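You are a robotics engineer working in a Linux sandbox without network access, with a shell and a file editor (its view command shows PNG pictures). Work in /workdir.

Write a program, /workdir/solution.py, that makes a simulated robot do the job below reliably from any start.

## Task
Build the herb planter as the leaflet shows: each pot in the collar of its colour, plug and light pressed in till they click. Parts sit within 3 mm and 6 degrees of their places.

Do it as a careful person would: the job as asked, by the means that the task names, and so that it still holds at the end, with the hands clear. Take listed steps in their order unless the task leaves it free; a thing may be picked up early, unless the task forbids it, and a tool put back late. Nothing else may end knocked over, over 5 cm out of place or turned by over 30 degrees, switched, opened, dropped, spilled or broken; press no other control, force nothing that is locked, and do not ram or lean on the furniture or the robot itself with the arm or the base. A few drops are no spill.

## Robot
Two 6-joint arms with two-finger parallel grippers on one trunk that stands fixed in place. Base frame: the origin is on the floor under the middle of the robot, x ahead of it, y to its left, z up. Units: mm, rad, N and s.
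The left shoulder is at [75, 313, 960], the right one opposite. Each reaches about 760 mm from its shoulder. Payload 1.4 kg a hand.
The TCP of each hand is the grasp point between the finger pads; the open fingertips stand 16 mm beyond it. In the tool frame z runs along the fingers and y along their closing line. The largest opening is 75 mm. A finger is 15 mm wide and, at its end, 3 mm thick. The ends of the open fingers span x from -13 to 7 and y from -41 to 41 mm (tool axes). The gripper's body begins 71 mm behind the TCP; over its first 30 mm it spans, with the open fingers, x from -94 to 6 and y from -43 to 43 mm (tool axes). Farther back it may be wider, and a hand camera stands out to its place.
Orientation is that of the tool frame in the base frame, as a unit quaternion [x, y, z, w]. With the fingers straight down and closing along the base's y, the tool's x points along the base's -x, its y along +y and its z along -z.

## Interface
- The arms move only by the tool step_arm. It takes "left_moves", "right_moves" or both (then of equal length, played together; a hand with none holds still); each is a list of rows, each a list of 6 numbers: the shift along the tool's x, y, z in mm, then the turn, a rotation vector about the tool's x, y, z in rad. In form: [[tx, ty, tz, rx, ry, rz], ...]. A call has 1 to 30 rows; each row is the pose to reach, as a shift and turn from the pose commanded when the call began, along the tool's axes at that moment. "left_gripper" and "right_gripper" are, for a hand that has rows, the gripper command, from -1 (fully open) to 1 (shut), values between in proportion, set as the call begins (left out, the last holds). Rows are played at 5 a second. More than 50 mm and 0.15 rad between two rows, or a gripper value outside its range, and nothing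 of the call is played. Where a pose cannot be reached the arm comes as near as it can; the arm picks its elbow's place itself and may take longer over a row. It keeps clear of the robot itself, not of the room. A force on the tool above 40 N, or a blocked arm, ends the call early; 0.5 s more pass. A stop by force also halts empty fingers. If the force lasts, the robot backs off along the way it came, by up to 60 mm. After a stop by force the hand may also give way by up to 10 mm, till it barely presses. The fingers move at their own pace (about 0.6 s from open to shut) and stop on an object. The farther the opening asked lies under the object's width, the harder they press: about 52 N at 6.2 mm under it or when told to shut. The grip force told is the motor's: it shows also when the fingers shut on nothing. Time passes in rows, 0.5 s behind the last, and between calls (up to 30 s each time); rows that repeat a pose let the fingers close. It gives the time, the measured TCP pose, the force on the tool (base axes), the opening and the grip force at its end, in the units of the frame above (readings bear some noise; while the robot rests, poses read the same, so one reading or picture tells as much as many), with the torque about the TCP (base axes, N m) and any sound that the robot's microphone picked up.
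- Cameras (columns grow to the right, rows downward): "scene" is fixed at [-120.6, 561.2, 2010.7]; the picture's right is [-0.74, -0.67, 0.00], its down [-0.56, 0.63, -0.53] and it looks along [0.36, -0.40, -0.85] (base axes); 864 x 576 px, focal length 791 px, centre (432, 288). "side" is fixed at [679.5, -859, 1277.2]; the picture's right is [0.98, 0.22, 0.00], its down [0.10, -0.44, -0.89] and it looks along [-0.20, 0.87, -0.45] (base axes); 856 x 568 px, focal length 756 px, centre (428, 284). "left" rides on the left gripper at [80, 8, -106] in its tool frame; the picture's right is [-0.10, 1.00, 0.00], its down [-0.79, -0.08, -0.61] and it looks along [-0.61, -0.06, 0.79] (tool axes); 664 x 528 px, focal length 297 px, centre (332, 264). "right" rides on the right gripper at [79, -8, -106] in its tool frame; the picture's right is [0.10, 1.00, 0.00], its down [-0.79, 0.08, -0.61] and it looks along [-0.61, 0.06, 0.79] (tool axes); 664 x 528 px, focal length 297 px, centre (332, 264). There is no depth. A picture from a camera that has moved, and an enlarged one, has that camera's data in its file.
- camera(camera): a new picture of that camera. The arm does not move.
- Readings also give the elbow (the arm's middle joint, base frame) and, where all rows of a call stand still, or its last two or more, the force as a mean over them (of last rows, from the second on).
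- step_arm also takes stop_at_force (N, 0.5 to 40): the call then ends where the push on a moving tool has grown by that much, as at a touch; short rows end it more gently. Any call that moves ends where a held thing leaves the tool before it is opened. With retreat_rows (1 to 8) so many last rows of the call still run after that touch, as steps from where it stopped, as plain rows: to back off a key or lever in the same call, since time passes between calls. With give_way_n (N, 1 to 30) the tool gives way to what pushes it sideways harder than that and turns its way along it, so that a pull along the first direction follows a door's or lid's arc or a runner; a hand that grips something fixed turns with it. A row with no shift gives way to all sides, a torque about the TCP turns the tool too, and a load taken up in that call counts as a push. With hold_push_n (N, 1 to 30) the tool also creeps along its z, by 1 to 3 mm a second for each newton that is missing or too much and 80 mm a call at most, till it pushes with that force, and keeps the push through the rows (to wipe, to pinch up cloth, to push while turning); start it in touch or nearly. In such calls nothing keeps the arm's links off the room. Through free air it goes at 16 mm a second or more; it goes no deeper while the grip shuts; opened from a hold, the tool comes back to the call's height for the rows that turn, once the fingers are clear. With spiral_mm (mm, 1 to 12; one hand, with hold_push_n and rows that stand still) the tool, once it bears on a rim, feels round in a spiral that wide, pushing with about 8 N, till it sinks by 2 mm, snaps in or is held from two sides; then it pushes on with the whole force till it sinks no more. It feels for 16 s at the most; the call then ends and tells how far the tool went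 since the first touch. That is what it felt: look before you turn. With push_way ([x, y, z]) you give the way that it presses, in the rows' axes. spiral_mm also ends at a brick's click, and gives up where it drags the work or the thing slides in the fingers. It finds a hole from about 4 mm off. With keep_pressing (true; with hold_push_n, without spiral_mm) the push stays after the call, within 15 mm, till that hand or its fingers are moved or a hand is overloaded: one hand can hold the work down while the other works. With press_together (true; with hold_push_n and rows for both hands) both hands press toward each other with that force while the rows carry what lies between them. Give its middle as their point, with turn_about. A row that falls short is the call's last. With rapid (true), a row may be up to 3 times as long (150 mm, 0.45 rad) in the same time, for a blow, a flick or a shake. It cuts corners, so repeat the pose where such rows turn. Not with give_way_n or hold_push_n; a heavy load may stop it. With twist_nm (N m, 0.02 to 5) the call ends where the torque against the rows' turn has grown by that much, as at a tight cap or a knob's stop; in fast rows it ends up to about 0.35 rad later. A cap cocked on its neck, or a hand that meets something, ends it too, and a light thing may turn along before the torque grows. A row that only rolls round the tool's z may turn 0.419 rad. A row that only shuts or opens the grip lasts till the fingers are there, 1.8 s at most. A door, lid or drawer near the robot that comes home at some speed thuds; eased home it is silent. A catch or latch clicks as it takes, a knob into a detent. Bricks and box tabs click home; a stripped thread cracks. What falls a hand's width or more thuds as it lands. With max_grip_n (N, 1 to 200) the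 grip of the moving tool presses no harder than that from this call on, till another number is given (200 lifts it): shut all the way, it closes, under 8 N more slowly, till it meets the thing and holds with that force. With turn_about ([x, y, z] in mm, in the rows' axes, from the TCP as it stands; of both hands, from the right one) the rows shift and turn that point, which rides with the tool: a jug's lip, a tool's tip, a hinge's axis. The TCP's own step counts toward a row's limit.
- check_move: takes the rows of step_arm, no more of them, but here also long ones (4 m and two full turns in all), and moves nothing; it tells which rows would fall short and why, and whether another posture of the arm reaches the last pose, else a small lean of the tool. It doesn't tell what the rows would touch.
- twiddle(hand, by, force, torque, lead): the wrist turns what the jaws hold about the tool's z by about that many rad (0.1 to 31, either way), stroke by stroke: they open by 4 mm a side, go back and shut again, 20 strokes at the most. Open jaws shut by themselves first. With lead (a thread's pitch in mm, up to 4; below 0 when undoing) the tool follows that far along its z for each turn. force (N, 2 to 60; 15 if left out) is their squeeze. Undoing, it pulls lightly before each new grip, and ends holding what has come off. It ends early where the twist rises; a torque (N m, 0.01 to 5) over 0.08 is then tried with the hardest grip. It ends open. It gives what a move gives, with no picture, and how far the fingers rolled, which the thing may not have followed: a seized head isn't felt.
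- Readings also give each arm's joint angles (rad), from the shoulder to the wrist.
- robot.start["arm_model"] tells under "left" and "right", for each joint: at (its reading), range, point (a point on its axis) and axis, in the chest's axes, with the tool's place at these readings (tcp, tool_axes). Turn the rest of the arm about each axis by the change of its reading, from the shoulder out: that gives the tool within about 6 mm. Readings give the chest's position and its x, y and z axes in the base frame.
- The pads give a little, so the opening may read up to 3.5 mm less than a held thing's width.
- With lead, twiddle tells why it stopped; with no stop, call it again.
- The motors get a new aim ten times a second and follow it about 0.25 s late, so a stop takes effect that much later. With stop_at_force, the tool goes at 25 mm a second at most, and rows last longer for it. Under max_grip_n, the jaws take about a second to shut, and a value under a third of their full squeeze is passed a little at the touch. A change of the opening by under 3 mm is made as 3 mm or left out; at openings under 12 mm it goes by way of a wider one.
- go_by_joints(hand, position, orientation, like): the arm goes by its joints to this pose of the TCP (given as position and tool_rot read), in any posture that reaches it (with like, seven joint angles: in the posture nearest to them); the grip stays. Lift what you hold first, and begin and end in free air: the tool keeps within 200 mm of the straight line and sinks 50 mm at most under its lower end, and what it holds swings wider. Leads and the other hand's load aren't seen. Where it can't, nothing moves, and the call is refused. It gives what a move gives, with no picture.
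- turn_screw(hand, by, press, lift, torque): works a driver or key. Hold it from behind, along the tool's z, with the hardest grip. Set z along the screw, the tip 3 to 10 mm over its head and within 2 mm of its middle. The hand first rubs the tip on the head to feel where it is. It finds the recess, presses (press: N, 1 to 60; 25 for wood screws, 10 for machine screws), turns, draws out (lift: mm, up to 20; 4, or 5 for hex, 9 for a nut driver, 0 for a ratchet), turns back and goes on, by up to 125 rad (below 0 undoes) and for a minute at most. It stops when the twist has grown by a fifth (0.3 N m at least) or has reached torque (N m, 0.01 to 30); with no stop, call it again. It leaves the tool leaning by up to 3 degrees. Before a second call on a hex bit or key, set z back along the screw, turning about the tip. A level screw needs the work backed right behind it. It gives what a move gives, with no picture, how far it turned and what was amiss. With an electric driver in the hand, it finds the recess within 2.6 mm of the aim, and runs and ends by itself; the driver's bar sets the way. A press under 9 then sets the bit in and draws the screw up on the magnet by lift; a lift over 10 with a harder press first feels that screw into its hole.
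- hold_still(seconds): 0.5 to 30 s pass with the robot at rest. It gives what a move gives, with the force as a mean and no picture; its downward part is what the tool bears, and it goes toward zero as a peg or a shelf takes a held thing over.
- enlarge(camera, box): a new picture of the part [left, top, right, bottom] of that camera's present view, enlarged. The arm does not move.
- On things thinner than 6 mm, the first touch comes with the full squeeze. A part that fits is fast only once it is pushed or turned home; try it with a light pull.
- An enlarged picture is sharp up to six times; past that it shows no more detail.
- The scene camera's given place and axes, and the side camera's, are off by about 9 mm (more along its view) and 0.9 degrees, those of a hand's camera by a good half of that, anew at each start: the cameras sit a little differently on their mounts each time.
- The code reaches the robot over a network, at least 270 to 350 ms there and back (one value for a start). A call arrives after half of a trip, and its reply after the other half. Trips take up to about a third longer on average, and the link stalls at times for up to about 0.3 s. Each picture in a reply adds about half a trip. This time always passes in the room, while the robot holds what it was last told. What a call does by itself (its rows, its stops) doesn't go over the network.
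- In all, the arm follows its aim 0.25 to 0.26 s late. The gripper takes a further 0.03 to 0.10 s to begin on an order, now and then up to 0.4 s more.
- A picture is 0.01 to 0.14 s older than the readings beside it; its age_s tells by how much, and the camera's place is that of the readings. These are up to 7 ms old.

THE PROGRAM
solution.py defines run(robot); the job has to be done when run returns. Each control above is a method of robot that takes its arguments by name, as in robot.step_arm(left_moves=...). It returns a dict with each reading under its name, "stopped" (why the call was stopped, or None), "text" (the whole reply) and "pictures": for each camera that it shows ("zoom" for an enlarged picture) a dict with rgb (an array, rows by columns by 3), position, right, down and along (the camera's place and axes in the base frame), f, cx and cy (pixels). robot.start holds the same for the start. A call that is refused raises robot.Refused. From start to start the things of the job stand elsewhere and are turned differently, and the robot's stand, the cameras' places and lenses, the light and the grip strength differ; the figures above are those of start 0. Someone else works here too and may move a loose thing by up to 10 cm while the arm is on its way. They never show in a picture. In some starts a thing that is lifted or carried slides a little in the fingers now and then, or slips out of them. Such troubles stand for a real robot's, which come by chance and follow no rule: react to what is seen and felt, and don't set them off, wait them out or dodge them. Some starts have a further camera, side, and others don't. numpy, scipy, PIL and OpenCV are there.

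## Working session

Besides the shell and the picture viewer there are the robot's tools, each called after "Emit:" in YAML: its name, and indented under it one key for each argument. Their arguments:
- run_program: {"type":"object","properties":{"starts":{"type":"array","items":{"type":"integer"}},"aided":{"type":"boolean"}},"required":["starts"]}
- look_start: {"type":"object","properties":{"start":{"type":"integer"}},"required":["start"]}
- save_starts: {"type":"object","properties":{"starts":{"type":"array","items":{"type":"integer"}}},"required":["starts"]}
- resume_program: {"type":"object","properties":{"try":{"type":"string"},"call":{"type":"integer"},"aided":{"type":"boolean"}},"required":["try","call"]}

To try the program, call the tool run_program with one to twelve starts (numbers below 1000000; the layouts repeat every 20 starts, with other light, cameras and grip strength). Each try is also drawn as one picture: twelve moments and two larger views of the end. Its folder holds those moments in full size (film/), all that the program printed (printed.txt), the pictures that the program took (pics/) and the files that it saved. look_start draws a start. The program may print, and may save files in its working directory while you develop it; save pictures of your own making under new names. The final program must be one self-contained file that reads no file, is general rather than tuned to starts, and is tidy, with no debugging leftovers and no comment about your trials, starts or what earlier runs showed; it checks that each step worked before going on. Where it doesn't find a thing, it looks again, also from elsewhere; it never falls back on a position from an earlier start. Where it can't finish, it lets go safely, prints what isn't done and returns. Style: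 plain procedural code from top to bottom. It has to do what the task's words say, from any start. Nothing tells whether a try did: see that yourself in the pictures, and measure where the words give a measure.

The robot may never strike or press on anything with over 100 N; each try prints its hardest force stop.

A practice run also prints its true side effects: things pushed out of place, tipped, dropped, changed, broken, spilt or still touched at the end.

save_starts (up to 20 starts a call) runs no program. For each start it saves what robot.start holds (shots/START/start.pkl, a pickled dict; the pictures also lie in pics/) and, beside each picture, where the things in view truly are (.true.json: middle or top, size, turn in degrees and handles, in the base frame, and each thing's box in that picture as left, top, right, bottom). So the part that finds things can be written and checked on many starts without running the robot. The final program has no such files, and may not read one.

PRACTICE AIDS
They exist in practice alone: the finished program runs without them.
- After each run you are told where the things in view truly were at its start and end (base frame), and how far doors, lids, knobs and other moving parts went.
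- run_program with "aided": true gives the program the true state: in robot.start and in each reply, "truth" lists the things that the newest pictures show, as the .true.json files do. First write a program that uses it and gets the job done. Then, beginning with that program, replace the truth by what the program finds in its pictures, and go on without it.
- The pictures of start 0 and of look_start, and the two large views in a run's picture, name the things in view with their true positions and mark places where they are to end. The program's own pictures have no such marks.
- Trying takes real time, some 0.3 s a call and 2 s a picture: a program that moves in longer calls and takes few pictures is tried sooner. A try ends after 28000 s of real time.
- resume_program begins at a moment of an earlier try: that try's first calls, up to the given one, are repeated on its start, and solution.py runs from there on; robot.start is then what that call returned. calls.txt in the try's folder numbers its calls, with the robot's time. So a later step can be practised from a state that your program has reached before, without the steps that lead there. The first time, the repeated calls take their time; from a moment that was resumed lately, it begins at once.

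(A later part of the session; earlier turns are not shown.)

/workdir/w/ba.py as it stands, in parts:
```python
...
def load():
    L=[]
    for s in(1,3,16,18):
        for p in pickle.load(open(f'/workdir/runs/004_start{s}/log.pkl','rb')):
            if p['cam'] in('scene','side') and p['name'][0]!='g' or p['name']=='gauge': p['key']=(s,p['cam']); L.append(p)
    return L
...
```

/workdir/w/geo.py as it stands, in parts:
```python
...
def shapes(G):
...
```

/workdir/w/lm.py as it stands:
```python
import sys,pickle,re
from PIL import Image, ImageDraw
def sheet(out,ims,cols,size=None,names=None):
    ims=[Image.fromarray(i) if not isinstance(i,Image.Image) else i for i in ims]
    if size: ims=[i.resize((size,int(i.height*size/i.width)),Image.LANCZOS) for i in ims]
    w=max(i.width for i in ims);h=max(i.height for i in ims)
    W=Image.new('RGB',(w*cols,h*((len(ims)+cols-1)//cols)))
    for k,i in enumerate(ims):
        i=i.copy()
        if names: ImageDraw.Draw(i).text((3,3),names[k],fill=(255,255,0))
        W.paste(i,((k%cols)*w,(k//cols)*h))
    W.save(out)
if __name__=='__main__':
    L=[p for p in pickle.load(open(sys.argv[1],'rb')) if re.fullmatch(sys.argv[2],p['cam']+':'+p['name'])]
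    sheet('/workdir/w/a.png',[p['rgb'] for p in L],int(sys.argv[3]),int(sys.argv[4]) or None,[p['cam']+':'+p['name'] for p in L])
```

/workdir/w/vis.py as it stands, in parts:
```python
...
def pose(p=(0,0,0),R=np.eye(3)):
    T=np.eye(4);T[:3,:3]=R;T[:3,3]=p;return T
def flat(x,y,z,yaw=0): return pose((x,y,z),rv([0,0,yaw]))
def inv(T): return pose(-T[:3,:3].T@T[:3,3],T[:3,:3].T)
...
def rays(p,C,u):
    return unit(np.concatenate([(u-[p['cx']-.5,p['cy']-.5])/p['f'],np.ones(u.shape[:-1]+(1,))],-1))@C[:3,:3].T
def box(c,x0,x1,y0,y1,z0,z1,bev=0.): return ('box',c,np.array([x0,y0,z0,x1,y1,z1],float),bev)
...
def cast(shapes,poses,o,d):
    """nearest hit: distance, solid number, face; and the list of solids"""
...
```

View /workdir/w/a.png

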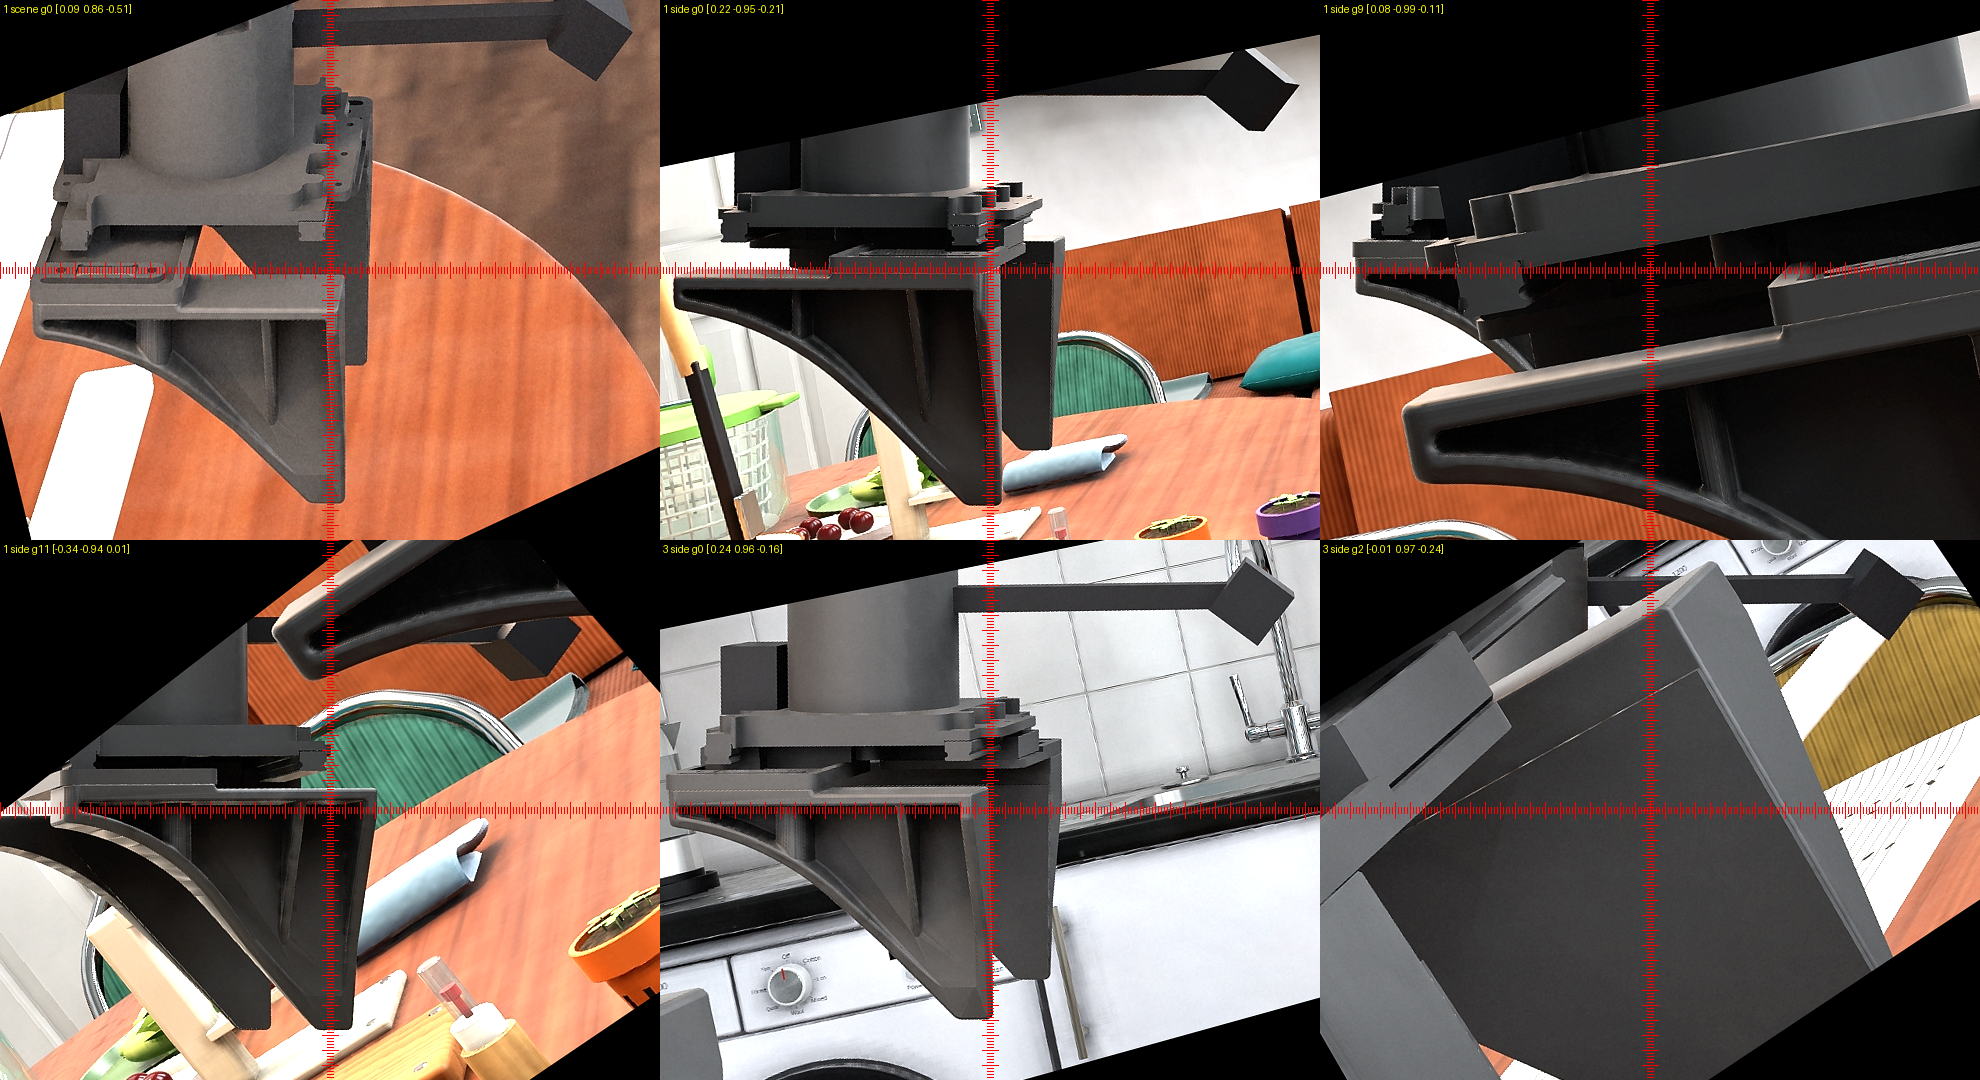

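```bash
cd /workdir/w; cat > cols.py <<'EOF'
from ba import *
import geo
cams,poses,G=pickle.load(open('ba2.pkl','rb')); out=pickle.load(open('handfit.pkl','rb'))
poses['block']=flat(635,-360,761,q)
S=geo.shapes(G); S['hand']=[box('robot',-96,8,-75,75,-200,-62),box('robot',-70,12,30,80,-71,20),box('robot',-70,12,-80,-30,-71,20)]
D={}
def feat(v):
    v=np.log(v+12.); return np.c_[v.mean(1),v[:,0]-v[:,1],v[:,2]-v[:,1]]
for s in(1,3,16,18):
    for p in pickle.load(open(f'/workdir/runs/004_start{s}/log.pkl','rb')):
        if p['name'][0]=='h' and p['name']!='h8':
            o=[o for o in out if o[0]==s and o[2]==p['name']][0]; h=o[1]; C=o[5]
            poses['hand']=C@inv(o[4])@pose(o[3][h+'_position'],Rot.from_quat(o[3][h+'_tool_rot']).as_matrix())
        elif p['cam']=='scene' and p['name'] in('tm','d2','gauge','light','pots'): C=cams[s,'scene']; poses['hand']=flat(0,0,0)
        else: continue
        H,W=p['rgb'].shape[:2]; u=np.stack(np.meshgrid(np.arange(0,W,3),np.arange(0,H,3)),-1)
        t,who,f,L=cast(S,poses,C[:3,3],rays(p,C,u.reshape(-1,2)*1.))
        col=np.array([x[1] for _,x in L]+['any'])[who].reshape(u.shape[:2])
        for c in set(col.ravel()):
            m=cv2.erode((col==c).astype(np.uint8),np.ones((3,3)))>0
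            if m.sum()>5:
                v=p['rgb'][u[m][:,1],u[m][:,0]]; v=v[np.random.randint(len(v),size=100)]
                D.setdefault(c,[]).append(feat(v))
                if c in('white','board'): D.setdefault(f'_{c}{s}{p["cam"]}',[]).append(feat(v))
for c in sorted(D):
    v=np.vstack(D[c]); 
    if c[0]=='_': print(c,np.median(v,0).round(2),end='; '); continue
    print('\n%-7s'%c,'5/25/50/75/95',*[np.percentile(v[:,i],[5,25,50,75,95]).round(2) for i in range(3)],'corr',np.corrcoef(v.T)[[0,0,1],[1,2,2]].round(1),end='')
EOF
python3 cols.py
```

```text
_board16left [ 4.96  0.15 -0.24]; _board16right [ 5.05  0.15 -0.24]; _board16scene [ 4.92  0.23 -0.3 ]; _board18left [ 5.01  0.16 -0.24]; _board18right [ 5.15  0.15 -0.25]; _board18scene [ 4.93  0.13 -0.22]; _board1left [ 5.04  0.15 -0.25]; _board1right [ 5.16  0.08 -0.2 ]; _board1scene [ 4.85  0.19 -0.28]; _board3left [ 4.88  0.19 -0.28]; _board3right [ 4.99  0.16 -0.26]; _board3scene [ 4.89  0.18 -0.25]; _white16left [ 5.37  0.01 -0.02]; _white16right [ 5.44  0.02 -0.02]; _white16scene [ 5.48  0.07 -0.06]; _white18left [ 5.44  0.01 -0.02]; _white18right [ 5.49  0.02 -0.03]; _white18scene [ 5.33 -0.01 -0.01]; _white1left [ 5.47  0.01 -0.02]; _white1right [ 5.5  -0.05  0.01]; _white1scene [ 5.38  0.02 -0.03]; _white3left [ 5.31  0.05 -0.06]; _white3right [ 5.37  0.02 -0.05]; _white3scene [ 5.23  0.04 -0.05]; 
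any     5/25/50/75/95 [4.11 4.6  4.85 5.28 5.56] [-0.03  0.03  0.32  0.48  0.6 ] [-0.45 -0.33 -0.22 -0.04  0.  ] corr [-0.5  0.4 -0.8]
blue    5/25/50/75/95 [4.13 4.49 4.94 5.04 5.13] [-0.63 -0.54 -0.51 -0.47 -0.43] [0.3  0.33 0.37 0.47 0.54] corr [ 0.6 -0.9 -0.7]
board   5/25/50/75/95 [4.31 4.84 4.98 5.11 5.25] [0.07 0.13 0.16 0.19 0.24] [-0.31 -0.28 -0.25 -0.22 -0.18] corr [-0.4  0.  -0.7]
bore    5/25/50/75/95 [3.12 3.47 3.7  3.84 4.8 ] [-0.07 -0.02  0.02  0.08  0.15] [-0.16 -0.08 -0.02  0.    0.05] corr [-0.   0.2 -0.5]
deck    5/25/50/75/95 [4.47 4.79 4.93 5.07 5.41] [-0.04  0.01  0.03  0.06  0.1 ] [-0.08 -0.04 -0.03 -0.01  0.03] corr [-0.3  0.3 -0.8]
glass   5/25/50/75/95 [4.7  4.97 5.17 5.3  5.46] [0.   0.07 0.19 0.39 0.58] [-0.15 -0.08 -0.04 -0.02  0.  ] corr [-0.8  0.1  0. ]
green   5/25/50/75/95 [3.64 4.3  4.78 5.04 5.22] [-0.74 -0.57 -0.46 -0.35 -0.17] [-0.93 -0.73 -0.6  -0.44 -0.29] corr [0.6 0.7 0.9]
metal   5/25/50/75/95 [4.53 4.74 4.89 5.04 5.32] [0.04 0.12 0.17 0.21 0.33] [-0.35 -0.26 -0.23 -0.16 -0.05] corr [-0.8  0.6 -0.7]
orange  5/25/50/75/95 [3.42 4.19 4.45 4.68 5.16] [0.29 0.59 0.71 0.8  0.92] [-1.06 -0.89 -0.8  -0.66 -0.39] corr [-0.7  0.1 -0.5]
purple  5/25/50/75/95 [3.66 4.23 4.56 5.14 5.34] [0.18 0.27 0.35 0.41 0.51] [0.23 0.36 0.47 0.57 0.66] corr [-0.6 -0.4  0.7]
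robot   5/25/50/75/95 [3.66 4.18 4.66 5.28 5.56] [-0.09  0.    0.03  0.09  0.43] [-0.39 -0.08 -0.03  0.    0.05] corr [-0.1  0.1 -0.7]
soil    5/25/50/75/95 [3.89 4.23 4.43 4.75 5.28] [-0.26 -0.12  0.13  0.19  0.24] [-0.8  -0.51 -0.24 -0.19 -0.13] corr [-0.5 -0.2  0.8]
white   5/25/50/75/95 [4.91 5.3  5.41 5.5  5.58] [-0.05  0.    0.02  0.03  0.07] [-0.09 -0.05 -0.03 -0.01  0.01] corr [-0.5  0.7 -0.8]
wood    5/25/50/75/95 [4.47 4.77 4.94 5.08 5.22] [0.12 0.19 0.24 0.3  0.35] [-0.52 -0.47 -0.44 -0.41 -0.35] corr [-0.8  0.7 -0.8]
yellow  5/25/50/75/95 [4.16 4.6  4.98 5.22 5.38] [0.01 0.08 0.13 0.22 0.32] [-1.47 -1.21 -0.94 -0.72 -0.49] corr [-0.8  0.6 -0.8]
```

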